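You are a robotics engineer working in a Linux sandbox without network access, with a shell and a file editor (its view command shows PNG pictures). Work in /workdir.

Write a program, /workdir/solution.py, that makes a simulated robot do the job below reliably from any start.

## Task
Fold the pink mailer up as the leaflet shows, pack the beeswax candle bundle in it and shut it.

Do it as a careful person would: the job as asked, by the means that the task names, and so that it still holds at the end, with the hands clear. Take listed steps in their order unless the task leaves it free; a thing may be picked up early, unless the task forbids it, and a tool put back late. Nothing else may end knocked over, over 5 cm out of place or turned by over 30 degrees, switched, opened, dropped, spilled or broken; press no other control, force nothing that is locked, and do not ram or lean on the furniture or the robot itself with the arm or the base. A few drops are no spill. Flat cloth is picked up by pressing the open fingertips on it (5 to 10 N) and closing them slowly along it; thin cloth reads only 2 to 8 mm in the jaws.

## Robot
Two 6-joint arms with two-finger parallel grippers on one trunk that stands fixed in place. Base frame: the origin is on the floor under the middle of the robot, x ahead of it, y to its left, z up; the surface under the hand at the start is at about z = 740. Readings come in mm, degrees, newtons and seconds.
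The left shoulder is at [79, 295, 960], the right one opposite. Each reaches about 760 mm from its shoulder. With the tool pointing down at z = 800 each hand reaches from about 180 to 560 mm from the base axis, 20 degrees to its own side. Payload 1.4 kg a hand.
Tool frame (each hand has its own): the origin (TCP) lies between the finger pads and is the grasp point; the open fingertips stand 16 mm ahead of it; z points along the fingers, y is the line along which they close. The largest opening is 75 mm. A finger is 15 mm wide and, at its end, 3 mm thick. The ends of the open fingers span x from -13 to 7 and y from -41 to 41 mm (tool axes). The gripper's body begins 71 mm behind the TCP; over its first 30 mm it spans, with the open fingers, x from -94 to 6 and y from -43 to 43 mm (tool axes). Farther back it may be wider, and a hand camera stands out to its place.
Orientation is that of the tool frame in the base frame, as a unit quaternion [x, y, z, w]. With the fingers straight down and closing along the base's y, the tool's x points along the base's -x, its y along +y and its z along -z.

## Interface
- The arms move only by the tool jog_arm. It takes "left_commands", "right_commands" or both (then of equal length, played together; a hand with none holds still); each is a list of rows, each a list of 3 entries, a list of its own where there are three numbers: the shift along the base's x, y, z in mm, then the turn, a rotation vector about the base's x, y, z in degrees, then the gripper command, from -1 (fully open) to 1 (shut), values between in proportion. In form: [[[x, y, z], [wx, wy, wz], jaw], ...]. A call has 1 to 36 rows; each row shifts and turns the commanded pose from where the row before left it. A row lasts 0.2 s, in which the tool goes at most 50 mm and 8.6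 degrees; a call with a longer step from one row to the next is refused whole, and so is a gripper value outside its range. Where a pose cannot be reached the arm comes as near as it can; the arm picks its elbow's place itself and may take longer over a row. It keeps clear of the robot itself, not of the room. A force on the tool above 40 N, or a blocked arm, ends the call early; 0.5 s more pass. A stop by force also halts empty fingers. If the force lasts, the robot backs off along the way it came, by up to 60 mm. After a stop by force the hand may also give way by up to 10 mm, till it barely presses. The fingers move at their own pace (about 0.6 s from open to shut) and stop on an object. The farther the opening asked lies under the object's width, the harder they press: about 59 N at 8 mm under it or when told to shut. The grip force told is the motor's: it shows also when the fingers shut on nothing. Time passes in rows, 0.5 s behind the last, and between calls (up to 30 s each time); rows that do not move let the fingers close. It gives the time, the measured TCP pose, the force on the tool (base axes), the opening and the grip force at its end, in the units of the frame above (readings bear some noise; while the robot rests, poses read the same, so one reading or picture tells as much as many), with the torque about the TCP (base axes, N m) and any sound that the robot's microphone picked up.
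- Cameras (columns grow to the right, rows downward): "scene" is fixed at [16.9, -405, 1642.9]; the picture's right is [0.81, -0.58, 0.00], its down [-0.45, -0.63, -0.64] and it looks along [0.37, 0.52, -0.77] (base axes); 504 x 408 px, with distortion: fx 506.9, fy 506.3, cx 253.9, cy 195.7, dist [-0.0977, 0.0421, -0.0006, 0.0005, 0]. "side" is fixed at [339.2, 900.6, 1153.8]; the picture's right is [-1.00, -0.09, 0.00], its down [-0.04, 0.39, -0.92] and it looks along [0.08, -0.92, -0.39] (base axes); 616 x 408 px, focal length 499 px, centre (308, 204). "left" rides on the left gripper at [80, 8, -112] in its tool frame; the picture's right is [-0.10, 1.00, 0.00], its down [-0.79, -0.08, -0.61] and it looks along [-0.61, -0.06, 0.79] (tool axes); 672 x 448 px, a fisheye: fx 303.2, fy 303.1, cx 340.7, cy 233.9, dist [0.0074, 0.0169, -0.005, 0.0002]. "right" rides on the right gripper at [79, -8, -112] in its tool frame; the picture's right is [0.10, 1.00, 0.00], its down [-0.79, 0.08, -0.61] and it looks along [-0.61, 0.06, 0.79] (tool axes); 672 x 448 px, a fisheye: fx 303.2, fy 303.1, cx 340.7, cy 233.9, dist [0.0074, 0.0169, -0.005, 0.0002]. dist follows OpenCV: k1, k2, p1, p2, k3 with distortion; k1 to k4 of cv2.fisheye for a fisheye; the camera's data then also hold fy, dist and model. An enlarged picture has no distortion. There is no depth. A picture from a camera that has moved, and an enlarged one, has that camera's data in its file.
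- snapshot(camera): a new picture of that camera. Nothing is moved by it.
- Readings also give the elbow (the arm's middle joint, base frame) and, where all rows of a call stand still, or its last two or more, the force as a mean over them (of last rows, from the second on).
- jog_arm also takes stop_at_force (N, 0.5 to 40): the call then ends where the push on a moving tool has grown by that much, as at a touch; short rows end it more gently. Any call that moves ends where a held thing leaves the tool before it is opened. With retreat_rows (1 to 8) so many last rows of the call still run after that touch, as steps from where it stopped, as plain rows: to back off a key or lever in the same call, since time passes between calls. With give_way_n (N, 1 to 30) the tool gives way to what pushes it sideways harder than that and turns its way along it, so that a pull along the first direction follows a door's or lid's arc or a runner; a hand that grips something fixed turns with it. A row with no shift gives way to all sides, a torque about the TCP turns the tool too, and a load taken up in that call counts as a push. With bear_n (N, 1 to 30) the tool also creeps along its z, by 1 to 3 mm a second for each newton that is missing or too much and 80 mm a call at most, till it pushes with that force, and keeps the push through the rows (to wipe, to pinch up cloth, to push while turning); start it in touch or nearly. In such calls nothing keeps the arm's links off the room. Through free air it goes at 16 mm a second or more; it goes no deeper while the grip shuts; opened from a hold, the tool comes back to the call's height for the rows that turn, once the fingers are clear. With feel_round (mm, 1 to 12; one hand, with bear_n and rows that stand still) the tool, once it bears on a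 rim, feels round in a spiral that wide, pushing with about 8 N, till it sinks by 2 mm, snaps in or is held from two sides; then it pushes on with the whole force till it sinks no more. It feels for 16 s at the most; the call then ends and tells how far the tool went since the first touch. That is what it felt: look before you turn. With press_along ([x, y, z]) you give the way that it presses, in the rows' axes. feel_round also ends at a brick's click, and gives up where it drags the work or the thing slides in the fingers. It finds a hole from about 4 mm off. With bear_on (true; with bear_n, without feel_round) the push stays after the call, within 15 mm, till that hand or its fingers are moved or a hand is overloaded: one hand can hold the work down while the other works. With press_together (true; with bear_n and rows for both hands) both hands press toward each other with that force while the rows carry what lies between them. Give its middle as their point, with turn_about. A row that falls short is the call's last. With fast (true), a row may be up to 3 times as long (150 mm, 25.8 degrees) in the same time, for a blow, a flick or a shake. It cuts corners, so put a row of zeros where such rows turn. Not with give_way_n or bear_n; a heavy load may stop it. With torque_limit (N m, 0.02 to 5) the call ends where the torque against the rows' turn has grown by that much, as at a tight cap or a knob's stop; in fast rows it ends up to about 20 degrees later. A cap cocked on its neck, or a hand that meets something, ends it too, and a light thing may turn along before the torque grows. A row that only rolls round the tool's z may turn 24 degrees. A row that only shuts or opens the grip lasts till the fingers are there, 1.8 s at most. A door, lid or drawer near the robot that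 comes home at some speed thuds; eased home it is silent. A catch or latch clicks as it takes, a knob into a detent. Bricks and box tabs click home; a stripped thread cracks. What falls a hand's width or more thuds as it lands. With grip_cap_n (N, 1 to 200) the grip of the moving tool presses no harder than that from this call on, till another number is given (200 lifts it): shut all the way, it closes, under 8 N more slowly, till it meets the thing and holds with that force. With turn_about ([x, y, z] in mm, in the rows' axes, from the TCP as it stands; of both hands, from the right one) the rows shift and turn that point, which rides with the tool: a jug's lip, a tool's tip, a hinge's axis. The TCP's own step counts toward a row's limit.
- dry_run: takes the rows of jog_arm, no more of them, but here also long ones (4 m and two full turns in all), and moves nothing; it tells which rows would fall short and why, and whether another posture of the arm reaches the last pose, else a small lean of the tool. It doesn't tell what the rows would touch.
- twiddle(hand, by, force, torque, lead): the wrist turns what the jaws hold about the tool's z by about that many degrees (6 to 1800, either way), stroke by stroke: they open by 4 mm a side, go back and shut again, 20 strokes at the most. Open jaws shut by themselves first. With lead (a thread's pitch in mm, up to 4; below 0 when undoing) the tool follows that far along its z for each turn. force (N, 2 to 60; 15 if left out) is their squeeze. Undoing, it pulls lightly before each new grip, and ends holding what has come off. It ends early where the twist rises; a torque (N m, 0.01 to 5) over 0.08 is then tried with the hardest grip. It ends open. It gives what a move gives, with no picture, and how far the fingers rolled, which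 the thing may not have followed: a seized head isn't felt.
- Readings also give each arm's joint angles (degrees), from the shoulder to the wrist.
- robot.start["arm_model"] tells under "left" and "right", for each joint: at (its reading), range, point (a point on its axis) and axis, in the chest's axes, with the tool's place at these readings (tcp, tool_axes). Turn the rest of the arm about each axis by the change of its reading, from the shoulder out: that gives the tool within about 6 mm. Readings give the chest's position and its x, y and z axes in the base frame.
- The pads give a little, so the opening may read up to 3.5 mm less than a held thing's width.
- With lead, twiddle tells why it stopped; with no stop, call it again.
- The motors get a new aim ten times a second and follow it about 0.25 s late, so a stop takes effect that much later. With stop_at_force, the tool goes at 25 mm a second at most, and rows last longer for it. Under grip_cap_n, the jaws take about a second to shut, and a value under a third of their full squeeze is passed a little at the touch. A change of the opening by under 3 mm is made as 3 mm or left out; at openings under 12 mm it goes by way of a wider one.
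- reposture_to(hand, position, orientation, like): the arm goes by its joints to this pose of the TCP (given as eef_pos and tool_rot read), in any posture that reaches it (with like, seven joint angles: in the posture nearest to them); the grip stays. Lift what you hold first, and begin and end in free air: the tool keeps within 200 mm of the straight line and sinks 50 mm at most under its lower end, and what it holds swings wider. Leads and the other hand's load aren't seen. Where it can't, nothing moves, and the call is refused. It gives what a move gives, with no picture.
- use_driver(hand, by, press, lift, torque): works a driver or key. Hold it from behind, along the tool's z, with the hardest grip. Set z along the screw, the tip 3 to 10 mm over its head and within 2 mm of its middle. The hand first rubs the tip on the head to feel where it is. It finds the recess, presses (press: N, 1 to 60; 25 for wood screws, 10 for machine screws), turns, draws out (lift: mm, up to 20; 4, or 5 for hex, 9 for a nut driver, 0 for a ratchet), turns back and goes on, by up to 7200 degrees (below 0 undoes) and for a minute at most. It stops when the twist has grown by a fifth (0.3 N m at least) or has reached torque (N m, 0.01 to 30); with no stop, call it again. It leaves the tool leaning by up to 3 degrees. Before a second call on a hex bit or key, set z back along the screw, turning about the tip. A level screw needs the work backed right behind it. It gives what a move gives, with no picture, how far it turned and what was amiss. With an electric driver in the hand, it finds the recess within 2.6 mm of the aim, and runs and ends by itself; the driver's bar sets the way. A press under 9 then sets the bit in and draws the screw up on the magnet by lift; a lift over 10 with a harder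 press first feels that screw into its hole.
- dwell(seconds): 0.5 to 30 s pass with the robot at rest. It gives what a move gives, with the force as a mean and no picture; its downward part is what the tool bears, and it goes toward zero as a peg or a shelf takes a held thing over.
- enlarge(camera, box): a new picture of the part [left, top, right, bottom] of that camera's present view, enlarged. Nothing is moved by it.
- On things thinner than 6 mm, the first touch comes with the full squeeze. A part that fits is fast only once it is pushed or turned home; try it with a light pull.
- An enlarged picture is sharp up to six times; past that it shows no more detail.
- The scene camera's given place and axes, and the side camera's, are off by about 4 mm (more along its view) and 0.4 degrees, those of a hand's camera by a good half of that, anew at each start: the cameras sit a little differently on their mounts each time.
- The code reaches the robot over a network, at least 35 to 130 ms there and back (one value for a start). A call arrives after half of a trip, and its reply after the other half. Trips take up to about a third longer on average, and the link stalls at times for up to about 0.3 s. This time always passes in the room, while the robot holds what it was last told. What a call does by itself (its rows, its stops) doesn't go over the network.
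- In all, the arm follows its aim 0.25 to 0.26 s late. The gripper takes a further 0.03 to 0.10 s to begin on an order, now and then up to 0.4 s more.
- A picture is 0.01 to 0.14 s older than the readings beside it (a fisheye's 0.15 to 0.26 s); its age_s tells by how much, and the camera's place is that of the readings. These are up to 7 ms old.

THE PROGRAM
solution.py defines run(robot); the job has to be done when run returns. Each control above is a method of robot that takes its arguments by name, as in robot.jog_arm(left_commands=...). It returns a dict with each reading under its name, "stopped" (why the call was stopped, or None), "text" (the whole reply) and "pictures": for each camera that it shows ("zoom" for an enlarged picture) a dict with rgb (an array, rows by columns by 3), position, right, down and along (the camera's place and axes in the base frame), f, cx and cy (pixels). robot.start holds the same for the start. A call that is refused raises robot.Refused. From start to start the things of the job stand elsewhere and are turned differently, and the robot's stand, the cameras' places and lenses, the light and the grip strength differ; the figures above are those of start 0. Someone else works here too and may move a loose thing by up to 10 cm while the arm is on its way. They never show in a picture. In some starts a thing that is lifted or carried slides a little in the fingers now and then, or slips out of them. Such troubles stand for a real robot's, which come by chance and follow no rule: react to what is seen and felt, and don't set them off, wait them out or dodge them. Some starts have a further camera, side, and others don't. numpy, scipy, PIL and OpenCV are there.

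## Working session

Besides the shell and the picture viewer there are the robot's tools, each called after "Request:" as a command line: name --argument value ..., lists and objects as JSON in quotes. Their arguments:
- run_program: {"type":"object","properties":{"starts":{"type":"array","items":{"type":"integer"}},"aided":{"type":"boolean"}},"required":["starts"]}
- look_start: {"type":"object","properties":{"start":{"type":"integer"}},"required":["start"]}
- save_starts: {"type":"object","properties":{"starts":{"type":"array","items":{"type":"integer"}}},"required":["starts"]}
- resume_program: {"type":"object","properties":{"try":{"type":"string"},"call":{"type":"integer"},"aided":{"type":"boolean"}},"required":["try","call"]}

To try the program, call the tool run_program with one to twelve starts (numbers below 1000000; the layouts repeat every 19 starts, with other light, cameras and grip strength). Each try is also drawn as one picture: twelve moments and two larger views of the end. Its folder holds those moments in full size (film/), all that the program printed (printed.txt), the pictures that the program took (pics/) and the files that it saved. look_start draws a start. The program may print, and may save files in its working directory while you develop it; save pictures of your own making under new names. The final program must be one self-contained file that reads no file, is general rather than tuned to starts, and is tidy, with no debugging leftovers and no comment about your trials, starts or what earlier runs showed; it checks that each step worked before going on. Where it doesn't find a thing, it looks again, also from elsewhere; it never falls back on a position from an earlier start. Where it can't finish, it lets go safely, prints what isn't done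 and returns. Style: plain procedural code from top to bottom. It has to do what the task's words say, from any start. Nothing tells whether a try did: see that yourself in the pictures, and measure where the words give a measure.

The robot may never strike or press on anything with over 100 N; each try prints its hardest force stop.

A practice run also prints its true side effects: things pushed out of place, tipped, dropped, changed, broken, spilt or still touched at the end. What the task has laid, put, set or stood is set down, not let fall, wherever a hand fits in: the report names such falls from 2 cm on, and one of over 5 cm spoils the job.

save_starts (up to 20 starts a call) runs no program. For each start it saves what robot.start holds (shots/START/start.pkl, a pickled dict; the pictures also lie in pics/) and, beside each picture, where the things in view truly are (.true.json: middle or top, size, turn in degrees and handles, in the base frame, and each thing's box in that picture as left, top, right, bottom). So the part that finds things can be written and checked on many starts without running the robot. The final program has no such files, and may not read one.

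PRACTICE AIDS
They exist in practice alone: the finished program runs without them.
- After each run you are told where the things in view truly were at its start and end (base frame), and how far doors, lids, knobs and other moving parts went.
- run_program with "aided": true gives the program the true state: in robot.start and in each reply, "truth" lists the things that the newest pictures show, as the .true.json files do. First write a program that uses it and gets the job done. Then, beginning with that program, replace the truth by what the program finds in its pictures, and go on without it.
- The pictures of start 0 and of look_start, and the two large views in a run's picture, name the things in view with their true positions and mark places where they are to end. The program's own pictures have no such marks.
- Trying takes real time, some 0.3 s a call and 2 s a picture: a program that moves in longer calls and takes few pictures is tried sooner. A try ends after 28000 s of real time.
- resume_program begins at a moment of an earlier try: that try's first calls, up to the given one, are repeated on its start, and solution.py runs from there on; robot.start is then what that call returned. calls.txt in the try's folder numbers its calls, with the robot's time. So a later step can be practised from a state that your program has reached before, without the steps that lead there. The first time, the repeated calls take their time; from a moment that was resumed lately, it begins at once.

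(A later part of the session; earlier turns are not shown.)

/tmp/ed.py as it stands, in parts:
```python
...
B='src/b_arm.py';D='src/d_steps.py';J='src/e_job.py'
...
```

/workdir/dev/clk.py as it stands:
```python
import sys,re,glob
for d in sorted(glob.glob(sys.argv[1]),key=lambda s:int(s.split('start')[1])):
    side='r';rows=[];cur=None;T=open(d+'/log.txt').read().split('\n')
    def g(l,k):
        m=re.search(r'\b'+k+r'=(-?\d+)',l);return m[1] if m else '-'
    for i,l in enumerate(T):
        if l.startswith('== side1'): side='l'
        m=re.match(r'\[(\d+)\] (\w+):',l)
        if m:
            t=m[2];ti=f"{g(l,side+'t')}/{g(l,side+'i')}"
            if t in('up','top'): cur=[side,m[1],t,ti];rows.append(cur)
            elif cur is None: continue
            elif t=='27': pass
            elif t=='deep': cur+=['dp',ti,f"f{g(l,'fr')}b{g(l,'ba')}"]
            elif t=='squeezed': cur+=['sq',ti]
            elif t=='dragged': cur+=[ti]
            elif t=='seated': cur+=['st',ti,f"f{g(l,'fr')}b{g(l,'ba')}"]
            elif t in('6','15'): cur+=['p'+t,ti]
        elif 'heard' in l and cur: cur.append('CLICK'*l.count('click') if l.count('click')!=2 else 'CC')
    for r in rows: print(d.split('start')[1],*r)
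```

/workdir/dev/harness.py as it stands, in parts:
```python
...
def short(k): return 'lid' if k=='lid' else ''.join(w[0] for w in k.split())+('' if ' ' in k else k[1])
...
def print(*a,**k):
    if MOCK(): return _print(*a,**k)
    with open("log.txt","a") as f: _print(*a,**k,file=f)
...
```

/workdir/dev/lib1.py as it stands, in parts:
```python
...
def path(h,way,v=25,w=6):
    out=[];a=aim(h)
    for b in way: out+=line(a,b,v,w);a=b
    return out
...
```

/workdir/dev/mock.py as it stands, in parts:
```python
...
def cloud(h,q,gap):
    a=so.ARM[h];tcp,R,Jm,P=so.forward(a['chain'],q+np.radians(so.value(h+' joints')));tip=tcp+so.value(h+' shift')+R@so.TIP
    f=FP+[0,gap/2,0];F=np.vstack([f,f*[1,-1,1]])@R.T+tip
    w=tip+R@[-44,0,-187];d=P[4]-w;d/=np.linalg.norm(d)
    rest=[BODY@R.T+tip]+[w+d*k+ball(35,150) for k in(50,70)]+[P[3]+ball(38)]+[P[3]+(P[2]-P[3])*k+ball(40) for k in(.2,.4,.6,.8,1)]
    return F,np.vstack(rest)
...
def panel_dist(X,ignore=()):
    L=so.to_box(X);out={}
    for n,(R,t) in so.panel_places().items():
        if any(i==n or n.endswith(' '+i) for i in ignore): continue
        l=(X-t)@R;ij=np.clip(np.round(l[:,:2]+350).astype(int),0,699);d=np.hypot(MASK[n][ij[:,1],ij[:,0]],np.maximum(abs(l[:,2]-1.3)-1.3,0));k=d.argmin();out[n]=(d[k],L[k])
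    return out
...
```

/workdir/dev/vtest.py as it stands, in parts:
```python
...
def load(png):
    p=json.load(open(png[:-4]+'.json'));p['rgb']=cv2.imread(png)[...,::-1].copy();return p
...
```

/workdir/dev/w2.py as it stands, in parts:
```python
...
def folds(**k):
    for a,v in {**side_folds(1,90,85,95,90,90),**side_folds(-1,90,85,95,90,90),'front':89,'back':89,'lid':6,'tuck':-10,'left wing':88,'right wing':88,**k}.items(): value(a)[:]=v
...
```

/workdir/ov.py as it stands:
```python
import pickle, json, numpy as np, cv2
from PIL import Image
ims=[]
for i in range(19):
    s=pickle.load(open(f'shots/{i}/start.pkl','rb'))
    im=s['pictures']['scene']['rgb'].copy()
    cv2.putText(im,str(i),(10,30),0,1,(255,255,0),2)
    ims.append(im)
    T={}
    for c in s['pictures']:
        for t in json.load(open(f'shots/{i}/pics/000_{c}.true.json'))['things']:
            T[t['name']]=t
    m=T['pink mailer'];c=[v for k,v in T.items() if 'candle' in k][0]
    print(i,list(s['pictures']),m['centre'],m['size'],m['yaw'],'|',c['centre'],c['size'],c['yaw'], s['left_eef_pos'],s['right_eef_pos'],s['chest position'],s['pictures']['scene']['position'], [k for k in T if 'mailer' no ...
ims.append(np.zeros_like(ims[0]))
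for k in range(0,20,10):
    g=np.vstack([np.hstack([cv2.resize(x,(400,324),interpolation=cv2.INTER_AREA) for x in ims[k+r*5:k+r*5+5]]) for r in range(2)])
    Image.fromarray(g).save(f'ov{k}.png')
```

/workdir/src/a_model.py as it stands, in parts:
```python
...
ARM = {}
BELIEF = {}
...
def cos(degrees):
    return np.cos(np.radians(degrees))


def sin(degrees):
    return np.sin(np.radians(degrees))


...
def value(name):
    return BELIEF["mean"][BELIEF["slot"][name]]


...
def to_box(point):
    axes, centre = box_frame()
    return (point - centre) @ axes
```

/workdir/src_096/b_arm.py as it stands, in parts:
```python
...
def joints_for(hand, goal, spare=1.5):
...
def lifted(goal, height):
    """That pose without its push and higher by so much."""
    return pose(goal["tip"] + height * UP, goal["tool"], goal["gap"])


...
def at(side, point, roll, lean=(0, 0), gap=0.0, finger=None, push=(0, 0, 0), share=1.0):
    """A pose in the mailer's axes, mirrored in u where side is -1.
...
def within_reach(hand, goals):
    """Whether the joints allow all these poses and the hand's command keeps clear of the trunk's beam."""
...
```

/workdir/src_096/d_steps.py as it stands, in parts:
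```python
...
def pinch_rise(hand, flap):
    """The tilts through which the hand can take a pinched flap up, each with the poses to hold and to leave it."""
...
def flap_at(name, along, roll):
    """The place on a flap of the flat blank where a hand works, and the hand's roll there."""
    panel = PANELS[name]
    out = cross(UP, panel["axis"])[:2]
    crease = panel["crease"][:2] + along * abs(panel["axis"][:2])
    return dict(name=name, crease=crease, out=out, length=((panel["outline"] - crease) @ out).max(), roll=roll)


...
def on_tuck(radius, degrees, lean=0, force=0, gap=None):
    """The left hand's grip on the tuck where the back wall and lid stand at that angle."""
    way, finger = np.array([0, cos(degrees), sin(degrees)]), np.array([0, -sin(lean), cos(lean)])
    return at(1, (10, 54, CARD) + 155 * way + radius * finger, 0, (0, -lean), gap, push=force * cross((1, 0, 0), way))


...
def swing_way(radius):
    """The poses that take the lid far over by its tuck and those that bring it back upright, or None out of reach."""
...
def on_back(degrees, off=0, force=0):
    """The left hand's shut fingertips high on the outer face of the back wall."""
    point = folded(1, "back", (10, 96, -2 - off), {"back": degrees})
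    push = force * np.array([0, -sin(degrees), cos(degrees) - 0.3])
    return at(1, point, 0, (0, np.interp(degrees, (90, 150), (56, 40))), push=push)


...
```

View /tmp/a.png

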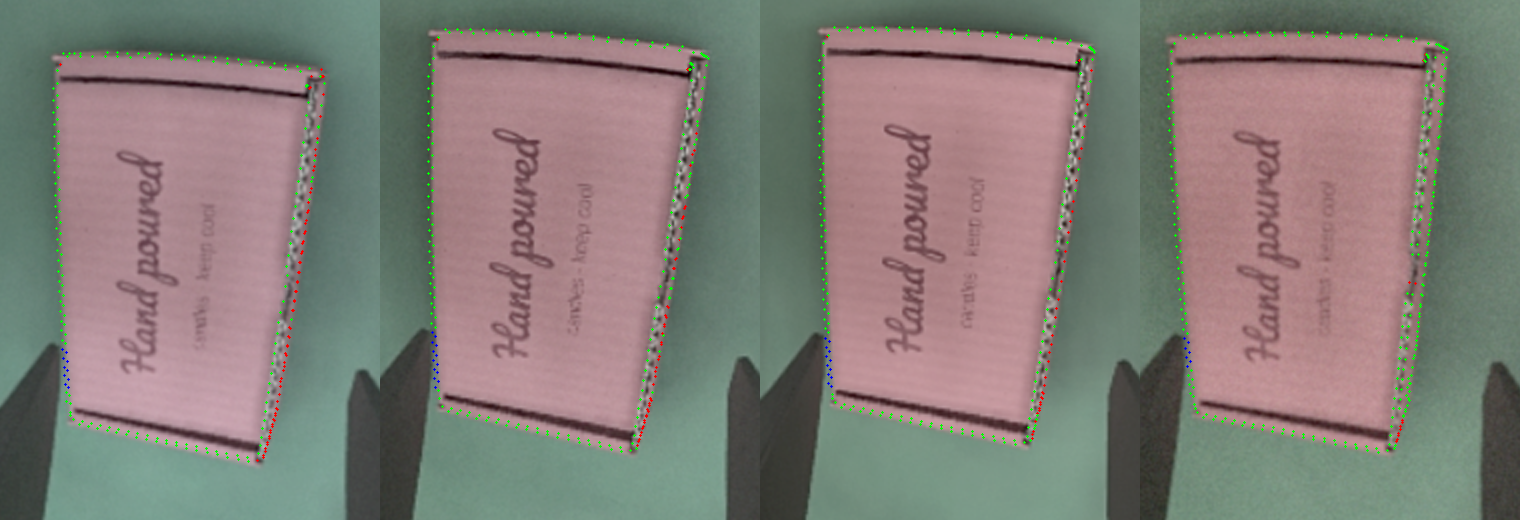

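```bash
cd /workdir; sed -n 1,200p dev/mock.py | grep -n "def \|leaf" | cut -c1-220; cat > dev/w4.py <<'E'
import sys;sys.path.insert(0,'/workdir/dev')
from w2 import *
import itertools
def margin(h,g):
    q=joints_for(h,g,-90)
    if q is None: return 'len'
    lo,hi=ARM[h]['chain']['range'].T;m=np.degrees(np.minimum(q-lo,hi-q));return f'J{m.argmin()+1}:{m.min():.0f}'
for roll,lean in ((95,(50,-7)),(95,(50,0)),(90,(50,2)),(80,(50,2)),(65,(50,2)),(95,(58,0)),(80,(58,2)),(65,(58,2)),(80,(42,2)),(110,(50,0))):
    o=[]
    for x,yaw in ((376,-90),(395,-90),(410,-90),(430,-90),(410,-80),(410,-100)):
        value('place')[:]=x,0,yaw;o.append(margin('left',at(-1,(62,76,30),roll,lean))+'/'+margin('left',at(-1,(130,74,75),roll,lean)))
    value('place')[:]=385,0,-90;folds(lid=-21,tuck=50);H=at(-1,(62,62,30),roll,lean,push=(0,-4,0))
    q=joints_for('left',H,-90);C=cloud('left',q,0);P=panel_dist(np.vstack([C[1],C[0]]))
    X=np.vstack(C);lf=[]
    for a,b in (((591,-76),(512,334)),((523,-89),(564,327))):
        a,b=np.array(a,float),np.array(b,float);n=np.array([b[1]-a[1],a[0]-b[0]]);n/=np.linalg.norm(n);lf.append((-((X[:,:2]-a)@n)*cos(29)+(X[:,2]-740)*sin(29)).min().round())
    print(roll,lean,*o,'|',' '.join(f'{short(k)}{v[0]:.0f}@{to_box(v[1])[0]:.0f}' if 0 else f'{short(k)}{v[0]:.0f}' for k,v in P.items() if k in('back','lid','left wing','left outer')),'leaf',lf)
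E
python3 dev/w4.py 2>&1 | tail -14
```

```text
5:def grid(*ax): return np.array(np.meshgrid(*ax)).reshape(3,-1).T
6:def finger_pts():
16:def ball(r,n=60):
18:def cloud(h,q,gap):
28:def panel_dist(X,ignore=()):
36:def leaf_dist(X,k):
38:def record():
40:    def put(k,d,info=''):
49:            if k==so.S.setdefault('layout',so.layout()) or st not in('find_mailer','calibrate','clear_bundle','bring_blank') and so.S['layout']!=14: put(h[0]+f' leaf{k}',leaf_dist(A[h],k),tp)
58:    def __init__(s,st):
61:    def jog_arm(s,**k):
68:    def snapshot(s,**k): return s.r
69:    def enlarge(s,**k): return s.r
70:    def dwell(s,**k): return s.r
72:def move(ways,step=30,swivel=7,rest=1,free=False,**k):
83:def see(p,guesses=({},),shifts=0):
98:    lim=lambda k:45 if k=='hands' else 28 if 'beam' in k else 25 if 'leaf' in k else 7
95 (50, -7) J5:42/J5:39 J5:42/J5:39 J5:42/J5:39 J5:41/J5:39 J5:46/J5:42 J5:39/J4:35 | ba0 lid0 lw0 lo0 leaf [np.float64(41.0), np.float64(41.0)]
95 (50, 0) J5:40/J5:38 J5:40/J5:38 J5:40/J5:38 J5:39/J4:37 J5:42/J5:40 J4:34/J4:15 | ba0 lid0 lw0 lo1 leaf [np.float64(30.0), np.float64(29.0)]
90 (50, 2) J5:39/J5:38 J5:39/J5:38 J5:39/J4:37 J5:39/J4:32 J5:41/J5:39 J4:28/J4:7 | ba0 lid0 lw0 lo1 leaf [np.float64(23.0), np.float64(26.0)]
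80 (50, 2) J5:39/J5:38 J5:39/J5:38 J5:39/J4:37 J5:39/J4:32 J5:41/J5:39 J4:28/J4:7 | ba0 lid0 lw0 lo0 leaf [np.float64(20.0), np.float64(27.0)]
65 (50, 2) J5:39/J5:38 J5:39/J5:38 J5:39/J4:38 J5:39/J4:33 J5:41/J5:39 J4:29/J4:9 | ba0 lid1 lw2 lo0 leaf [np.float64(17.0), np.float64(27.0)]
95 (58, 0) J5:32/J5:30 J5:32/J5:30 J5:31/J5:30 J5:31/J5:30 J5:35/J5:31 J5:30/J4:10 | ba0 lid0 lw0 lo0 leaf [np.float64(22.0), np.float64(23.0)]
80 (58, 2) J5:31/J5:30 J5:31/J5:30 J5:31/J5:30 J5:31/J5:30 J5:33/J5:31 J4:28/len | ba0 lid0 lw2 lo0 leaf [np.float64(8.0), np.float64(21.0)]
65 (58, 2) J5:31/J5:30 J5:31/J5:30 J5:31/J5:30 J5:31/J5:30 J5:33/J5:31 J4:29/J4:-1 | ba0 lid3 lw4 lo0 leaf [np.float64(5.0), np.float64(19.0)]
80 (42, 2) J5:47/J4:43 J5:47/J4:39 J5:47/J4:35 J4:42/J4:30 J5:49/J5:47 J4:27/J4:10 | ba0 lid0 lw0 lo0 leaf [np.float64(31.0), np.float64(31.0)]
110 (50, 0) J5:40/J5:38 J5:40/J5:38 J5:40/J5:38 J5:40/J4:37 J5:43/J5:40 J4:35/J4:16 | ba0 lid0 lw0 lo2 leaf [np.float64(38.0), np.float64(32.0)]
```

```bash
cd /workdir; cat > dev/moved.py <<'E'
import sys,glob,pickle,numpy as np
for d in sorted(sum((glob.glob(g) for g in sys.argv[1:]),[])):
    last={};o=[]
    for f in sorted(glob.glob(d+'/see_*.pkl')):
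        A,B,p,T,*a=pickle.load(open(f,'rb'));b=B['mean'][:2]
        for k in('box','bundle'):
            if k in T:
                x=np.array(T[k][:2])
                if k in last and np.linalg.norm(x-last[k])>25 and (k=='bundle' and np.linalg.norm(x-T['box'][:2])>30 or k=='box' and np.linalg.norm(x-b)>25): o.append(f'{f[-7:-4]} {k} {last[k].round()}->{x.round()}'.replace('.',''))
                last[k]=x
    print(d[5:],'; '.join(o))
E
python3 dev/moved.py 'runs/096_*' 'runs/095_*' | cut -c1-250
```

```text
095_start0 010 bundle [310 -59]->[ 394 -351]; 018 box [452 197]->[304  89]
095_start1 010 bundle [ 247 -105]->[ 397 -348]; 015 box [238 229]->[262  84]
095_start13 010 bundle [ 503 -161]->[ 472 -200]; 012 bundle [ 472 -200]->[ 388 -353]
095_start14 010 bundle [ 478 -241]->[ 388 -349]; 011 box [444  50]->[407  83]
095_start15 010 bundle [ 242 -292]->[ 401 -355]; 016 box [352 130]->[311  93]
095_start17 010 bundle [433 -94]->[ 388 -350]; 015 box [329 135]->[296  89]
095_start2 010 bundle [ 300 -224]->[ 400 -345]
095_start3 010 bundle [ 433 -139]->[ 391 -355]
095_start4 010 bundle [375 -53]->[ 395 -359]
095_start6 010 bundle [ 485 -208]->[ 398 -349]
095_start7 010 bundle [ 368 -263]->[ 385 -348]
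095_start9 010 bundle [ 338 -238]->[ 399 -344]
096_start1 010 bundle [ 247 -105]->[ 394 -346]; 089 box [384  -4]->[434  28]
096_start10 010 bundle [ 430 -204]->[ 400 -342]
096_start11 010 bundle [ 290 -270]->[ 399 -343]; 015 box [330  82]->[311 125]; 083 bundle [ 399 -343]->[ 449 -397]; 092 box [410  14]->[441  27]; 100 box [410   8]->[457  35]
096_start12 010 bundle [ 280 -188]->[ 406 -347]
096_start16 011 bundle [ 379 -207]->[ 408 -350]; 018 box [394  54]->[320 115]
096_start18 010 bundle [ 467 -132]->[ 404 -346]; 118 box [425  29]->[465  71]; 122 box [383  -6]->[424 151]; 129 box [394  -7]->[414  14]; 143 box [398  -6]->[417  15]; 153 box [395  -3]->[436  22]; 169 box [395  -4]->[454  26]
096_start2 010 bundle [ 300 -224]->[ 401 -343]
096_start3 010 bundle [ 433 -139]->[ 392 -350]
096_start5 010 bundle [ 448 -173]->[ 409 -346]; 105 box [425  12]->[462  19]; 106 box [462  19]->[500  28]
096_start6 010 bundle [ 485 -208]->[ 396 -347]
096_start7 010 bundle [ 368 -263]->[ 386 -351]; 098 box [394   0]->[442  24]
096_start8 010 bundle [ 454 -215]->[ 386 -348]; 020 box [393 167]->[310 120]
```

```bash
cd /workdir; echo ==10; sed -n '/== raise_front/,$p' runs/096_start10/log.txt | cut -c1-260 | head -14; echo ==16;  sed -n '/== raise_front/,$p' runs/096_start16/log.txt | cut -c1-200 | head -42; grep -n "out of reach" runs/096_start10/calls.txt | head -3 | cut -c1-300
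```

```text
==10
== raise_front call 155
w17.7,g13 2g13 6g12 11g11 15g9 20g14 24g11 29g15 32g12 37g10 41g9 42g7 39g7 38g14 41g15 44g14 47g14 50g11 53g11 a53 e[ 0.7 0.4 -4.7] r[-0.4 0  0.2] F[-2 8 16] w40.4 g12
[321] pinched: lfe=-12? rbe=14 rfe=-12? tu=26/30 | box [-5  2  2] 0
e[ 0.9 -2.2 1.5] r[-1  0.1 0.1] F[-3 2 0] w2.4 g53
[336] carried: lfe=-12 rbe=14 rfe=-12 tu=26? | box [-2  1  3] 1 tilt 1
e[-2 -0.9 0.1] r[-0.7 0.5 0.5] F[-5 3 0] w2.4 g53
  !! 343.1 ['right hand out of reach, approached as far as the arm can: row 10 (row 10: the arm would meet the other arm; short by 29.0 mm and 2.0 degrees)']
folding the back: a move ended early: out of reach
[343] trouble: lfe=-12 rbe=14 rfe=-12 tu=26? | box [-5  4  2] 1
  see 34 r fr 88/44(1) rfe -12/-0(2)
  see 35 l rfe -12/0(1)
e[ 1.5 -1.8 0.4] r[ 0.1 -0.6 0.1] F[ 5 -4 -1] w2.0 g53
[416] carried: lfe=-12 rbe=14 rfe=-12/0 tu=26? | box [-3  4 14] 0 tilt 4
e[ 0.7 -0  2.2] r[ 0.1 -0.6 0.3] F[-2 -0 -2] w2.0 g53
==16
== raise_front call 149
  see 31 l level 0 [12. -1.] [(0, 127, 14)]
w16.3,g11 2g11 7g10 11g15 15g13 19g11 23g10 28g11 31g10 34g9 13g0 a13 e[ 0.5 -4.5 -7 ] r[-1.4 0.1 1 ] F[ 1 5 16] w31.5 g0
  see 32 l level 0 [13. -4.] [(0, 115, 12)]
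[307] pinched: lfe=-13? rfe=-13? tu=13 | box [13 -4  2] -0
  see 33 l level 0 [12. -3.] [(0, 130, 15)]
w15.6,g14 15g12 20g11 24g8 28g12 32g9 37g10 40g9 41g9 40g14 43g15 46g14 50g14 52g14 55g13 58g12 a58 e[-1.5 -1.6 -5.8] r[-1.6 0.3 0.9] F[-1 8 16] w40.2 g12
  see 34 l level 0 [13. -4.] [(0, 107, 12)]
[342] pinched: lfe=-13? rfe=-13? tu=29 | box [13 -4  2] -0
hold e[-1.6 -4.2 -3.3] r[-1.1 0.5 -0.1] F[ 1 -2 17] w0.0 g40
e[0.5 0.4 0.3] r[-1.2 0.1 0.4] F[ 0 3 -2] w2.8 g9
[367] lid: lfe=-12? ba=41/-1 rfe=-12 lid=4/1 tu=44/29 | box [11 -3  1] -0
hold e[-0.2 -2.9 -3.4] r[-1.1 0.3 -0.9] F[-4 -5 14] w0.0 g40
[400] back: lfe=-12 lbe=-8/0 ba=140/42 rfe=-12 lid=16/2 rbe=-8/-0 rt=0 tu=-47/48 | box [10 -9  1] 1
e[ 1.6 -6.9 0.8] r[-1.5 -0.4 0.4] F[-3 5 3] w3.1 g10
[406] end: lfe=-12 ba=82 rfe=-12 lid=5 rt=0 | box [10  0  1] -0
== raise_back call 223
  see 39 r level 0 [12. -3.] [(0, 186, 8)]
hold e[ 0.1 -3.1 -3.8] r[-1.3 0.3 -0.9] F[-3 -6 13] w0.0 g40
[425] press: lfe=-12 ba=82 rfe=-12 lid=5 rt=0 | box [10 -5  7] -0 tilt 6
e[ 1.8 -0.8 1.9] r[-0.6 -0.6 -0.1] F[ 3 4 -3] w0.0 g37 e[ 0 -2.9 -3.4] r[-1  0.5 -0.7] F[-3 -7 12] w0.0 g40
[427] press: lfe=-12 ba=81 rfe=-12 lid=5 rt=0 | box [10 -9 23] 1 tilt 24
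e[-3.3 -0.5 -1.6] r[ 0.2 0.2 -0.3] F[ 2 2 -3] w0.0 g37 e[ 0.6 -3.4 -3.4] r[-1  0.5 -0.8] F[-3 -4 12] w0.0 g41
[430] press: lfe=-12 ba=80 rfe=-11 lid=5 rt=0 | box [ 10 -10  26] -0 tilt 27
e[-1.6 0.5 -2.8] r[ 0.5 0.1 -0.3] F[ 2 2 -3] w0.0 g37 e[ 1 -3 -3] r[-0.9 0.3 -0.7] F[-3 -6 13] w0.0 g40
[432] press: lfe=-12 ba=78/82 rfe=-10 lid=5 rt=0 | box [ 11 -11  30] -1 tilt 32
e[ 2.4 2.2 -4 ] r[ 1.7 -0.6 -0.1] F[-4 3 2] w0.0 g37 e[ 0.7 -3.1 -3.1] r[-0.9 0.4 -0.7] F[-4 -6 13] w0.0 g40
  see 41 l level 0 [14. -3.] [(0, 132, 9)]
  see 42 l level 0 [12. -1.] [(0, 113, 2)]
[454] press: lfe=-12 ba=81/77 rfe=-10 lid=4 rt=0 | box [11 -1  9] 0 tilt 8
e[-1 -1 0] r[-0.3 0  0.3] F[ 4 3 -3] w0.0 g38 e[-0 -3 -3.5] r[-0.8 0.6 -0.5] F[-3 -6 12] w0.0 g40
[456] press: lfe=-12 ba=80/77 rfe=-10 lid=4 rt=0 | box [11 -5 24] 0 tilt 25
e[ 0.3 0.8 -1 ] r[0.1 0 0.2] F[ 4 2 -3] w0.0 g37 e[ 0.6 -3.4 -3.5] r[-0.8 0.6 -0.6] F[-3 -6 12] w0.0 g40
[458] press: lfe=-12 ba=79 rfe=-10 lid=4 rt=0 | box [11 -6 26] 0 tilt 28
e[-2.9 2.5 -3.5] r[ 0.7 0.3 -0.1] F[ 2 3 -2] w0.0 g37 e[ 0.9 -3.2 -3.3] r[-0.8 0.6 -0.6] F[-2 -6 12] w0.0 g40
[461] press: lfe=-12 ba=78 rfe=-10 lid=4 rt=0 | box [12 -8 30] -1 tilt 33
e[ 1  4.7 -3.7] r[ 1.9 -0.3 -0.1] F[-2 3 3] w0.0 g37 e[ 0.7 -3.1 -3.1] r[-0.7 0.7 -0.5] F[-3 -6 13] w0.0 g40
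  see 43 l level 0 [14. -3.] [(0, 138, 5)]
  see 44 l level 0 [12. -1.] [(0, 113, 2)]
[485] press: lfe=-12 ba=80/77 rfe=-10 lid=3 rt=0/-3 | box [12 -1  8] 0 tilt 7
e[-0.5 -0.3 0.7] r[-0.2 -0.4 -0.2] F[ 2 3 -3] w0.0 g37 e[ 0.7 -2.9 -3.3] r[-0.6 0.7 -0.5] F[-2 -7 12] w0.0 g40
[489] press: lfe=-12 ba=80/77 rfe=-10 lid=3 rt=0/-3 | box [11 -5 24] 0 tilt 25
```

```bash
cd /workdir; cat > dev/w5.py <<'E'
import sys;sys.path.insert(0,'/workdir/dev')
from w2 import *
import glob
def margin(h,g):
    q=joints_for(h,g,-90)
    if q is None: return -99,'len'
    lo,hi=ARM[h]['chain']['range'].T;m=np.degrees(np.minimum(q-lo,hi-q));return round(m.min()),f'J{m.argmin()+1}'
for d in sorted(glob.glob('/workdir/runs/096_*')):
    n,name,A,B,St=pickle.load(open(d+'/ck_raise_front.pkl','rb'));ARM.update(A);BELIEF.update(B);o=[value('place').round()]
    for place in (value('place').copy(),(310,90,-1),(310,105,-1),(325,105,-1),(310,90,-6),(310,90,4)):
        value('place')[:]=place
        lean=15
        o.append(f"{bool(swing_way(28))*1}{within_reach('right',[at(1,(15,-58,0),0,(0,-58),push=(0,0,-9))])*1} "+'%d%s'%min(margin('left',on_tuck(28,a,lean*max(a-60,0)/92)) for a in range(44,153,6))+' %d%s'%margin('left',on_back(152))+' %d%s'%margin('right',at(1,(15,-58,0),0,(0,-58))))
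    print(d[-7:],*o,sep=' | ')
E
python3 dev/w5.py 2>&1 | tail -12; grep -A4 "press:" runs/096_start1/log.txt | grep press: | cut -c1-110; for s in 2 3 5 6 7 8 11 12 18; do echo $s $(grep "press:" runs/096_start$s/log.txt | sed -E 's/.*ba=([0-9]+).*\] -?[0-9]+( tilt ([0-9]+))?/\1t\3/' | tr '\n' ' ') $(sed -n '/== raise_back /,/== raise_back2/p' runs/096_start$s/log.txt | grep 'end:' | grep -o 'ba=[0-9/]*'); done | cut -c1-330
```

```text
_start1 | [300. 125.   2.] | 11 14J4 41J3 42J5 | 11 8J4 47J3 41J5 | 11 11J4 47J3 42J5 | 11 9J4 49J5 41J5 | 11 10J4 49J5 45J5 | 11 7J4 43J3 37J5
start10 | [307. 103.  -0.] | 11 4J4 49J5 40J5 | 01 1J4 49J5 39J5 | 01 4J4 49J5 41J5 | 01 2J4 49J5 40J5 | 01 4J4 49J5 40J4 | 01 -1J4 47J3 36J5
start11 | [305. 115.   0.] | 11 13J4 45J3 42J5 | 11 9J4 48J3 41J5 | 11 12J4 47J5 42J5 | 11 10J4 47J5 41J5 | 11 11J4 47J5 42J4 | 11 7J4 43J3 37J5
start12 | [300. 122.   2.] | 11 14J4 43J3 43J5 | 11 8J4 49J5 42J5 | 11 11J4 48J5 43J5 | 11 9J4 48J5 42J5 | 11 10J4 48J5 41J4 | 11 6J4 44J3 38J5
start16 | [309. 110.  -0.] | 11 15J4 46J3 41J5 | 11 11J4 47J3 40J5 | 11 14J4 47J3 41J5 | 11 12J4 47J5 40J5 | 11 13J4 47J5 44J4 | 11 10J4 43J3 36J5
start18 | [307. 113.   1.] | 11 10J4 47J3 44J5 | 11 6J4 49J3 43J5 | 11 9J4 49J5 44J5 | 11 7J4 49J5 44J5 | 11 8J4 48J5 43J4 | 11 4J4 44J3 39J5
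_start2 | [303. 124.   0.] | 11 12J4 45J3 42J5 | 11 6J4 48J5 40J5 | 11 9J4 47J5 41J5 | 11 7J4 47J5 41J5 | 11 8J4 47J5 42J4 | 11 4J4 44J3 37J5
_start3 | [301. 147.   2.] | 11 19J4 42J3 43J5 | 11 12J4 46J3 41J5 | 11 14J4 46J3 42J5 | 11 13J4 49J5 41J5 | 11 13J4 49J5 44J5 | 11 10J4 41J3 37J5
_start5 | [298. 127.   2.] | 11 17J4 42J3 43J5 | 11 12J4 47J3 41J5 | 11 14J4 47J3 43J5 | 11 12J4 49J5 42J5 | 11 13J4 49J5 40J4 | 11 10J4 43J3 38J5
_start6 | [316.  99.   1.] | 11 9J4 46J3 38J5 | 11 9J4 47J3 39J5 | 11 12J4 47J3 40J5 | 11 10J4 47J5 39J5 | 11 11J4 47J5 43J5 | 11 7J4 42J3 35J5
_start7 | [309. 114.   2.] | 11 13J4 44J3 40J5 | 11 10J4 46J3 40J5 | 11 13J4 46J3 41J5 | 11 11J4 48J5 40J5 | 11 12J4 48J5 44J5 | 11 8J4 42J3 36J5
_start8 | [312. 115.   1.] | 11 10J4 47J3 41J5 | 11 6J4 48J5 40J5 | 11 9J4 47J5 41J5 | 11 7J4 47J5 41J5 | 11 8J4 47J5 43J4 | 11 4J4 44J3 37J5
[478] press: lfe=-11 rw=14 rt=-0 ba=82 lid=6 lw=1 rfe=-11 | box [-1 -4  8] -0 tilt 7
[480] press: lfe=-11 rw=14 rt=-0 ba=109/82 lid=6 lw=1 rfe=-11 | box [-1 -4  1] -0
[483] press: lfe=-11 rw=14 rt=-0 ba=128/82 lid=6 lw=1 rfe=-11 | box [-1 -4  1] -0
[485] press: rbe=-6/0 lfe=-11 rw=14 rt=0 lbe=-6/-2 ba=140/82 lid=6 lw=1 rfe=-11 | box [-1 -4  1] -0
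2 82t4 104t 124t 138t [560] press: rw=0 lfe=-12 tu=-2/5 lbe=-1/-9 lid=5 rfe=-12 ri=1? rt=1/-3 lw=1/5 | box [ 1 0 11] 1 tilt 10 112t 130t 141t
3 82t1 95t9 121t 138t 83t10 111t 129t 140t
5 82t4 103t 124t 139t [479] press: lfe=-13 lid=7 rfe=-13 rbe=0 rt=1/-3 ri=1? | box [11 -0 9] -0 tilt 8 [481] press: lfe=-13 lid=7 rfe=-12 rbe=0 rt=1/-3 ri=1? | box [11 -4 25] -0 tilt 25 82t28 82t29 84t4 84t23 82t25 81t30 82t6 82t25 80t28 80t31 83t5 82t24 81t28 80t30 83t4 83t22 81t26 80t29 81t6 81t23 79t26 78t29 82t7 82t25 80t27 
6 82t6 82t24 80t27 79t29 81t10 80t25 78t29 78t31 81t7 80t25 79t28 78t31 80t9 80t25 78t28 78t30 81t8 80t25 79t29 78t30 81t8 80t25 78t29 78t31 81t8 80t25 79t29 79t31 81t8 80t24 78t29 78t30 81t9 84t25 81t28 80t30 ba=78
7 82t3 82t21 80t27 79t28 80t8 82t26 80t28 80t29 80t8 80t25 78t28 78t29 81t5 81t26 79t29 79t29 81t7 83t25 81t28 80t29 80t8 111t 128t 141t
8 82t5 105t 124t 139t [633] press: lfe=-12 lo=-0/-28 lt=-0?/-39 li=-0?/129 rfe=-12 lbe=-1 rt=0/-6 rbe=-1/-4 ri=-0?/5 lid=6 lw=0 tu=-3/1 | box [-5 -2 12] -0 tilt 11 112t 130t 140t ba=82/86
11 82t9 112t 129t 141t
12 82t7 82t24 80t27 79t29 81t8 80t26 79t28 78t29 81t8 80t26 79t29 79t29 80t8 80t25 78t29 78t29 81t7 80t25 79t28 78t29 80t10 80t25 78t28 78t30 81t8 81t25 79t29 78t30 81t9 80t25 79t29 78t30 82t5 81t23 80t26 79t30 ba=77/80
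18 82t9 81t26 80t28 79t30 81t8 80t25 79t29 78t31 81t9 80t25 78t29 78t30 82t8 81t26 79t29 79t30 82t9 81t26 79t29 79t30 81t9 80t26 79t29 78t31 80t9 80t26 78t29 78t31 80t10 80t25 78t29 78t31 82t7 81t25 80t29 79t32 ba=77
```

```bash
cd /workdir; python3 dev/clk.py 'runs/096_*' 2>&1 | cut -c1-200 | head -50; cat > dev/w5.py <<'E'
import sys;sys.path.insert(0,'/workdir/dev')
from w2 import *
import glob
def margin(h,g):
    q=joints_for(h,g,-90)
    if q is None: return -99,'len'
    lo,hi=ARM[h]['chain']['range'].T;m=np.degrees(np.minimum(q-lo,hi-q));return round(m.min()),f'J{m.argmin()+1}'
for d in ('/workdir/runs/096_start10','/workdir/runs/096_start3'):
    n,name,A,B,St=pickle.load(open(d+'/ck_raise_front.pkl','rb'));ARM.update(A);BELIEF.update(B);print(value('left joints'))
    for place in ((310,90,-1),(310,115,-1),(310,140,-1),(310,165,-1),(330,115,-1),(330,165,-1),(295,165,-1)):
        value('place')[:]=place
        print(place,bool(swing_way(28)),[[margin('left',on_tuck(28,a,lean*max(a-60,0)/92))[0] for a in (44,80,100,120,140,152)] for lean in (6,24)],margin('left',lifted(on_tuck(28,86),50)),margin('right',at(1,(25,28,0),0,(0,-25))),margin('right',at(1,(25,23,100),0,(0,-25))),margin('right',at(1,(15,-70,100),0,(0,-58))),len(pinch_rise('left',flap_at('tuck',10,0))),len(pinch_rise('left',flap_at('front',25,0))))
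E
python3 dev/w5.py 2>&1 | tail -16
```

```text
1 r 730 up 85/8 dp 92/67 f87b84 sq 69/111 69/109 69/109 69/109 st 70/109 f86b84 p6 70/109 p15 70/108
1 r 790 top 58/94 dp 70/89 f81b84 sq 69/111 69/109 69/109 69/109 st 70/108 f82b83 p6 70/108 p15 70/108
1 r 845 top 75/77 dp 65/94 f83b80 sq 69/111 69/109 73/107 74/106 st 76/104 f83b83 CC p6 80/99 p15 86/95
1 l 956 up 94/11 dp 84/76 f89b88 sq 68/112 74/106 76/105 76/104 st 80/99 f89b88 CC p6 81/99 p15 86/95
2 r 818 up 96/6 dp 90/70 f86b86 sq 68/112 CC 81/99 81/99 81/99 st 81/98 f88b88 p6 83/97 p15 85/96
2 l 950 up 96/5 dp 91/67 f88b88 sq 73/107 CC 82/98 82/98 82/98 st 82/97 f89b89 p6 83/96 p15 86/94
3 r 869 up 93/6 dp 97/61 f86b86 sq 69/111 69/108 75/105 76/105 st 80/99 f86b86 CC p6 81/98 p15 85/95
3 l 1027 up 96/9 dp 99/58 f89b89 sq 74/106 CC 83/98 83/98 83/98 st 83/96 f89b89 p6 83/96 p15 85/96
5 r 918 up 92/5 dp 93/66 f87b86 sq 70/110 70/109 76/105 77/104 st 80/99 f86b85 CC p6 82/97 p15 85/96
5 l 1055 up 96/9 dp 98/60 f88b88 sq 69/111 70/109 70/109 70/109 st 70/109 f88b88 p6 70/109 p15 70/108
5 l 1108 top 71/78 dp 78/84 f88b89 sq 69/111 70/109 70/109 69/109 st 70/109 f88b89 p6 70/109 p15 70/109
5 l 1158 top 82/72 dp 78/83 f88b89 sq 70/110 70/109 77/103 78/103 CC st 81/98 f89b89 p6 81/98 p15 84/96
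6 r 1090 up 87/6 dp 85/74 f88b85 sq 68/112 69/109 78/102 78/102 st 79/100 f88b83 CC p6 81/98 p15 85/96
6 l 1228 up 94/11 dp 99/58 f88b89 CC sq 82/98 84/96 84/96 84/96 st 84/95 f89b89 p6 85/94 p15 86/93
7 r 870 up 96/6 dp 98/59 f87b86 sq 69/111 69/109 69/109 69/109 st 70/108 f86b86 p6 70/108 p15 70/108
7 r 932 top 70/107 dp 75/88 f82b86 sq 67/113 74/106 75/105 76/104 st 80/99 f83b86 CC p6 82/98 p15 85/96
7 l 1044 up 96/8 dp 99/58 f89b89 sq 68/112 69/108 70/109 CC 80/100 st 80/99 f89b89 p6 81/99 p15 86/95
8 r 970 up 93/6 dp 98/59 f88b86 sq 68/112 69/109 80/100 80/100 CC st 81/98 f88b88 p6 81/98 p15 85/96
8 l 1109 up 96/9 dp 88/73 f89b90 sq 68/112 69/109 69/109 CC 80/100 st 81/98 f89b90 p6 82/98 p15 84/96
11 r 738 up 93/5 dp 98/62 f87b86 sq 69/111 69/109 80/101 80/100 CC st 80/99 f88b88 p6 81/99 p15 85/96
11 l 885 up 96/6 dp 88/71 f88b88 sq 69/111 69/110 69/110 68/110 CC st 80/99 f89b89 p6 82/98 p15 86/95
12 r 1058 up 82/11 dp 89/70 f87b84 sq 68/112 74/106 76/104 78/103 st 77/102 f86b83 CC p6 80/99 p15 83/97
12 l 1200 up 95/9 dp 85/77 f88b89 sq 69/111 69/109 69/109 69/109 st 69/109 f88b89 p6 70/109 p15 70/109
12 l 1255 top 72/81 dp 78/89 f88b89 sq 74/107 CC 81/99 81/99 81/99 st 81/98 f89b89 p6 82/98 p15 85/95
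18 r 998 up 87/7 dp 95/63 f85b85 sq 68/112 69/110 69/110 69/110 st 70/109 f85b83 p6 70/108 p15 69/109
18 r 1054 top 70/82 dp 72/95 f81b83 sq 69/111 68/108 68/108 68/108 st 70/107 f82b82 p6 70/107 p15 70/107
18 r 1111 top 82/77 dp 72/90 f82b83 sq 69/111 72/108 74/106 75/105 st 76/102 f83b83 CC p6 80/99 p15 84/96
18 l 1223 up 91/4 dp 98/60 f88b88 sq 73/108 CC 83/98 83/98 83/98 st 83/96 f89b89 p6 84/96 p15 86/94
[ 0.1 -0.3  0.2 -5.2 -0.2  4.5]
(310, 90, -1) False [[26, 14, 11, 10, 12, 14], [26, 12, 5, -2, -9, -16]] (2, 'J4') (67, 'J2') (53, 'J4') (38, 'J5') 18 18
(310, 115, -1) True [[26, 15, 12, 12, 15, 17], [26, 13, 7, 2, -4, -7]] (3, 'J4') (63, 'J2') (50, 'J4') (41, 'J5') 18 18
(310, 140, -1) True [[26, 15, 13, 14, 17, 20], [26, 14, 9, 5, 1, -1]] (4, 'J4') (59, 'J2') (47, 'J4') (43, 'J5') 18 18
(310, 165, -1) True [[26, 15, 14, 15, 19, 22], [26, 15, 10, 7, 5, 4]] (4, 'J4') (54, 'J2') (43, 'J4') (45, 'J5') 18 18
(330, 115, -1) False [[25, 13, 11, 11, 13, 15], [25, 12, 5, 0, -7, -12]] (2, 'J4') (60, 'J2') (47, 'J4') (39, 'J5') 18 18
(330, 165, -1) False [[25, 14, 13, 14, 17, 20], [25, 13, 9, 6, 3, 1]] (3, 'J4') (51, 'J2') (39, 'J4') (44, 'J5') 18 18
(295, 165, -1) True [[26, 16, 15, 16, 20, 24], [26, 15, 11, 8, 6, 5]] (4, 'J4') (57, 'J2') (46, 'J4') (46, 'J5') 18 18
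[-1.1  0.2  0.4  2.3 -0.4 -0.5]
(310, 90, -1) True [[34, 22, 20, 19, 22, 24], [34, 20, 14, 8, 1, -3]] (11, 'J4') (65, 'J2') (49, 'J4') (39, 'J5') 18 18
(310, 115, -1) True [[34, 23, 21, 21, 24, 27], [34, 21, 15, 11, 6, 4]] (11, 'J4') (61, 'J2') (47, 'J4') (42, 'J5') 18 18
(310, 140, -1) True [[34, 23, 21, 23, 26, 29], [34, 22, 17, 13, 10, 9]] (12, 'J4') (57, 'J2') (43, 'J4') (44, 'J5') 18 18
(310, 165, -1) True [[34, 23, 22, 24, 28, 31], [34, 22, 18, 16, 14, 13]] (12, 'J4') (52, 'J2') (39, 'J4') (46, 'J5') 18 18
(330, 115, -1) True [[33, 22, 19, 20, 22, 25], [33, 20, 14, 9, 4, 1]] (10, 'J4') (58, 'J4') (43, 'J4') (41, 'J5') 18 18
(330, 165, -1) True [[33, 23, 21, 23, 27, 30], [33, 22, 18, 14, 12, 11]] (11, 'J4') (48, 'J2') (34, 'J4') (45, 'J5') 18 18
(295, 165, -1) True [[34, 24, 23, 25, 29, 33], [34, 23, 19, 16, 15, 14]] (12, 'J4') (55, 'J2') (42, 'J4') (47, 'J5') 18 18
```

```bash
cd /workdir
python3 dev/sumlog.py 'runs/096_*' | grep -o '^start[0-9]*\|{[^}]*}' | uniq | cut -c1-110 | tr '\n' ' ' | cut -c1-1500; echo; grep -h -B1 -A1 'passed its limit' runs/096_start{2,3,6,8,11,12}/log.txt | grep -v '^--' | sed -E 's/\(the readings are.*measured one//' | cut -c1-200 | head -24; echo ==8; sed -n '/== turn_mailer/,/== ears1/p' runs/096_start8/log.txt | grep -v '^e\[' | cut -c1-220 | head -14; echo ==18; sed -n '/== fold_lid_flaps/,/== pack/p' runs/096_start18/log.txt | cut -c1-200
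```

```text
start1 {shutting the lid: something is in the way of the right hand} {shifting the mailer: the mailer is not seen where it should be} start2 start3 start5 {shifting the mailer: the mailer is not seen where it should be} {shifting the mailer: the left hand cannot reach [405. -30. 870.]} {shifting the mailer: the left hand cannot reach [409. -29. 870.]} {shifting the mailer: the left hand cannot reach [410. -29. 870.]} {shifting the mailer: the left hand cannot reach [411. -29. 870.]} {shifting the mailer: the left hand cannot reach [410. -30. 870.]} {shifting the mailer: the left hand cannot reach [411. -29. 870.]} {shifting the mailer: the left hand cannot reach [411. -30. 870.]} {shifting the mailer: the left hand cannot reach [411. -29. 870.]} {shifting the mailer: the left hand cannot reach [411. -30. 870.]} start6 start7 {shutting the lid: something is in the way of the right hand} start8 {folding the left back ear: the mailer is not seen where it should be} start10 {folding the back: a move ended early: out of reach} {letting go: a move ended early: out of reach} {folding the back: a move ended early: out of reach} {letting go: a move ended early: out of reach} {folding the back: a move ended early: out of reach} {letting go: a move ended early: out of reach} {folding the back: a move ended early: out of reach} {letting go: a move ended early: out of reach} {folding the back: a move ended early: out of reach} {letting go: a move ended early: out of reach} {folding the ba

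[133] pinched: rbe=36 | box [-3 -1  2] -0
  !! 139.6 ['stopped in row 5 (left hand): the force on the tool passed its limit at 40 N '] [-0.7, -1.0, 4.5] [0.1, 0.7, -0.1]
fetching the blank: a move ended early: stopped in row 5 (left hand): the force on the tool passed its limit at 40 N 
[140] trouble: rbe=38 | box [-8 -1  2] -0
[123] pinched: rbe=28 | box [2 3 2] -1
  !! 131.2 ['stopped in row 10 (left hand): the force on the tool passed its limit at 40 N '] [2.4, -1.7, 2.6] [-0.8, -0.2, -0.1]
fetching the blank: a move ended early: stopped in row 10 (left hand): the force on the tool passed its limit at 40 N 
[131] trouble: rbe=40/30 | box [-3  4  2] 0
  see 105 r lid 92/113(4) tu 88/65(5)
  !! 1354.1 ['stopped in row 3 (right hand): the force on the tool passed its limit at 40 N '] [1.7, 0.3, -0.3] [-1.7, -1.2, 5.3]
shutting the lid: a move ended early: stopped in row 3 (right hand): the force on the tool passed its limit at 40 N 
[1354] trouble: ba=91/88 lw=89/92 lid=92/113 rw=89 tu=88/65 | box [4 3 1] 1
[127] pinched: rw=30 | box [-1 -1  2] 0
  !! 135.1 ['stopped in row 7 (left hand): the force on the tool passed its limit at 40 N '] [-0.6, 0.4, 0.8] [0.9, 0.2, -0.5]
fetching the blank: a move ended early: stopped in row 7 (left hand): the force on the tool passed its limit at 40 N 
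[135] trouble: rw=49/30 | box [1 1 2] 0
  !! 159.4 ['stopped in row 6 (left hand): the force on the tool passed its limit at 40 N '] [4.7, -0.8, 1.6] [-0.2, 0.2, 0.2]
fetching the blank: a move ended early: stopped in row 6 (left hand): the force on the tool passed its limit at 40 N 
[159] trouble: rw=46/30 | box [ 3 -1  2] 0
[94] pinched: fr=14 | box [-1 -3  2] -0
  !! 103.3 ['stopped in row 1 (left hand): the force on the tool passed its limit at 40 N '] [-1.8, -1.0, 4.6] [-0.2, 1.5, -0.1]
folding the front: a move ended early: stopped in row 1 (left hand): the force on the tool passed its limit at 40 N 
[103] trouble: fr=14 | box [-1 -6  1] -0
e[ 4.3 0 -2.1] r[-0.2 -0.6 -0.3] F[ 2 2 -0] w33.2 g1
==8
== turn_mailer call 370
hold e[ 4.4 -1  0.7] r[-0.5 -0.6 -0.4] F[ 6 -5 18] w0.0 g46
SEE FAILED 63 left [(0, 55, 40), (1, 55, 40), (2, 55, 40)]
SEE FAILED 64 scene [(0, 176, 76)]
folding the left back ear: the mailer is not seen where it should be
[697] trouble: lfe=-12? lt=-0/-16 li=-0/148 rfe=-12 ba=81 rt=0/-6 ri=-0/6 lid=6 tu=-3? | box [ 2 -7  1] 0
  see 65 l lbe -2/75(2) lt -0/-74(26) li -0/98(24)
  see 66 r lt -0/-91(22) li -0/117(20)
hold e[ 3.6 -1.7 1 ] r[-0.4 -0.8 -0.5] F[ 5 -4 20] w0.0 g46
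  see 68 l lt -0/-109(17) li -0/122(16)
[770] left back ear: ba=84/80 lbe=27/-2
[771] left back ear: ba=84/80 lbe=69/-2
[773] left back ear: ba=83 lbe=102/-2
[774] left back ear: ba=77/80 lbe=141/-2
==18
== fold_lid_flaps call 811
e[-2.5 2.2 -2.2] r[0.1 0.4 0.4] F[ 7 5 -0] w2.4 g58
[1446] carried: lid=-19 lw=89? tu=48? rw=88? | box [ -3 -25   3] -4
e[-2  1.2 -1.5] r[0 0.6 0 ] F[ 6 3 -1] w2.4 g57
packing the bundle: the right hand cannot reach [ 462. -373.  825.]
[1456] trouble: lid=-19? lw=89 tu=48 rw=88 | box [-1 -3  1] -0
packing the bundle: the right hand cannot reach [ 457. -369.  831.]
[1465] trouble: lid=-19? lw=89 tu=48 rw=88 | box [ 5 -2  1] -0
bundle [ 403.3 -342.9] 179 True (404.0, -346.0, 757.0, 0.0)
bundle [ 400.3 -347.3] 180 True (404.0, -346.0, 757.0, 0.0)
bundle grip 50.8
put e[-1.1 1.1 6.1] r[0.2 0.3 0.1] F[ 1 -1 7] w50.8 g16
inside [-1.9  9.6] 86.33426143063966 True [-1. 12. 19.]
[1513] end: lid=-19/-16 lw=89 tu=48 rw=88 | box [3 2 1] 1
== pack_bundle call 862
```

```bash
cd /workdir; sed -n '/== clear_bundle/,/== bring_blank/p' runs/096_start8/log.txt | grep -v '^e\[' | cut -c1-170 | tail -22; echo; head -3 runs/096_start16/log.txt | cut -c1-200; grep -n "13[0-9]\.[0-9]" runs/096_start6/calls.txt | head -8 | cut -c1-200; python3 dev/ov.py /tmp/a.png true 1 runs/096_start16/see_001.pkl runs/096_start6/see_015.pkl
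```

```text
== clear_bundle call 35
w16.6,g10 2g10 6g10 10g17 14g16 18g13 22g11 27g13 30g10 34g12 14g0 a14 e[-0.3 8.2 -4.8] r[ 1.2 -0.6 -0.9] F[-0 -4 19] w37.2 g0
[94] pinched: fr=14 | box [-1 -3  2] -0
  !! 103.3 ['stopped in row 1 (left hand): the force on the tool passed its limit at 40 N (the readings are from after the stop); the commanded pose is now the measured o
folding the front: a move ended early: stopped in row 1 (left hand): the force on the tool passed its limit at 40 N (the readings are from after the stop); the commanded 
[103] trouble: fr=14 | box [-1 -6  1] -0
w12.4,g16 15g15 19g13 23g11 27g15 31g14 35g10 39g11 42g10 37g14 40g11 43g11 45g11 49g10 a49 e[-3.7 -2.3 -3 ] r[-0.2 0.8 -0.7] F[-2 -9 18] w46.6 g10
[152] pinched: fr=24 | box [-1 -3  2] 0
w12.0,g12 25g10 30g15 33g12 37g9 41g11 45g11 49g10 47g16 49g16 53g16 a53 e[-2.7 -2.2 -3.5] r[-0.1 0.3 -0.6] F[-2 -8 19] w44.0 g16
[178] pinched: fr=27 | box [-1 -2  2] 0
[193] carried: fr=80/27 | box [  27 -101    5] 69 tilt 2
[214] carried: fr=86/44 | box [-14 -20   3] 1 tilt 2
[234] carried: fr=86/49 | box [ -3 -12   4] -1 tilt 2
[254] carried: fr=83/49 ba=3 | box [ -5 -13   5] -0 tilt 3
[275] carried: fr=82/49 ba=3 | box [ -4 -11   5] -1 tilt 3
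[297] carried: fr=82/49 ba=3 | box [ -7 -12   5] -0 tilt 3
[318] carried: fr=85/49 ba=3 rt=-0 | box [ -4 -13   5] -0 tilt 3
[339] carried: fr=85/50 rt=-0/-3 ri=-0 | box [ -8 -13   4] -1 tilt 3
[360] carried: fr=82/49 ba=3 rt=-0/-4 ri=-0/3 | box [ -3 -13   5] -0 tilt 3
[368] end: fr=50? rt=-0/-4 ri=-0/3 | box [-4 -1  2] -0
== bring_blank call 206

SEE FAILED 1 scene [(0, 16, 19), (1, 16, 19), (2, 16, 19)]
254.0 250
[3] end:  | box [4 1 1] -2
84:84 131.3 s jog_arm
85:85 133.1 s jog_arm
86:86 135.1 s jog_arm
87:87 136.6 s jog_arm
667:667 1130.2 s jog_arm
668:668 1132.1 s jog_arm
669:669 1133.7 s jog_arm
670:670 1135.9 s jog_arm
```

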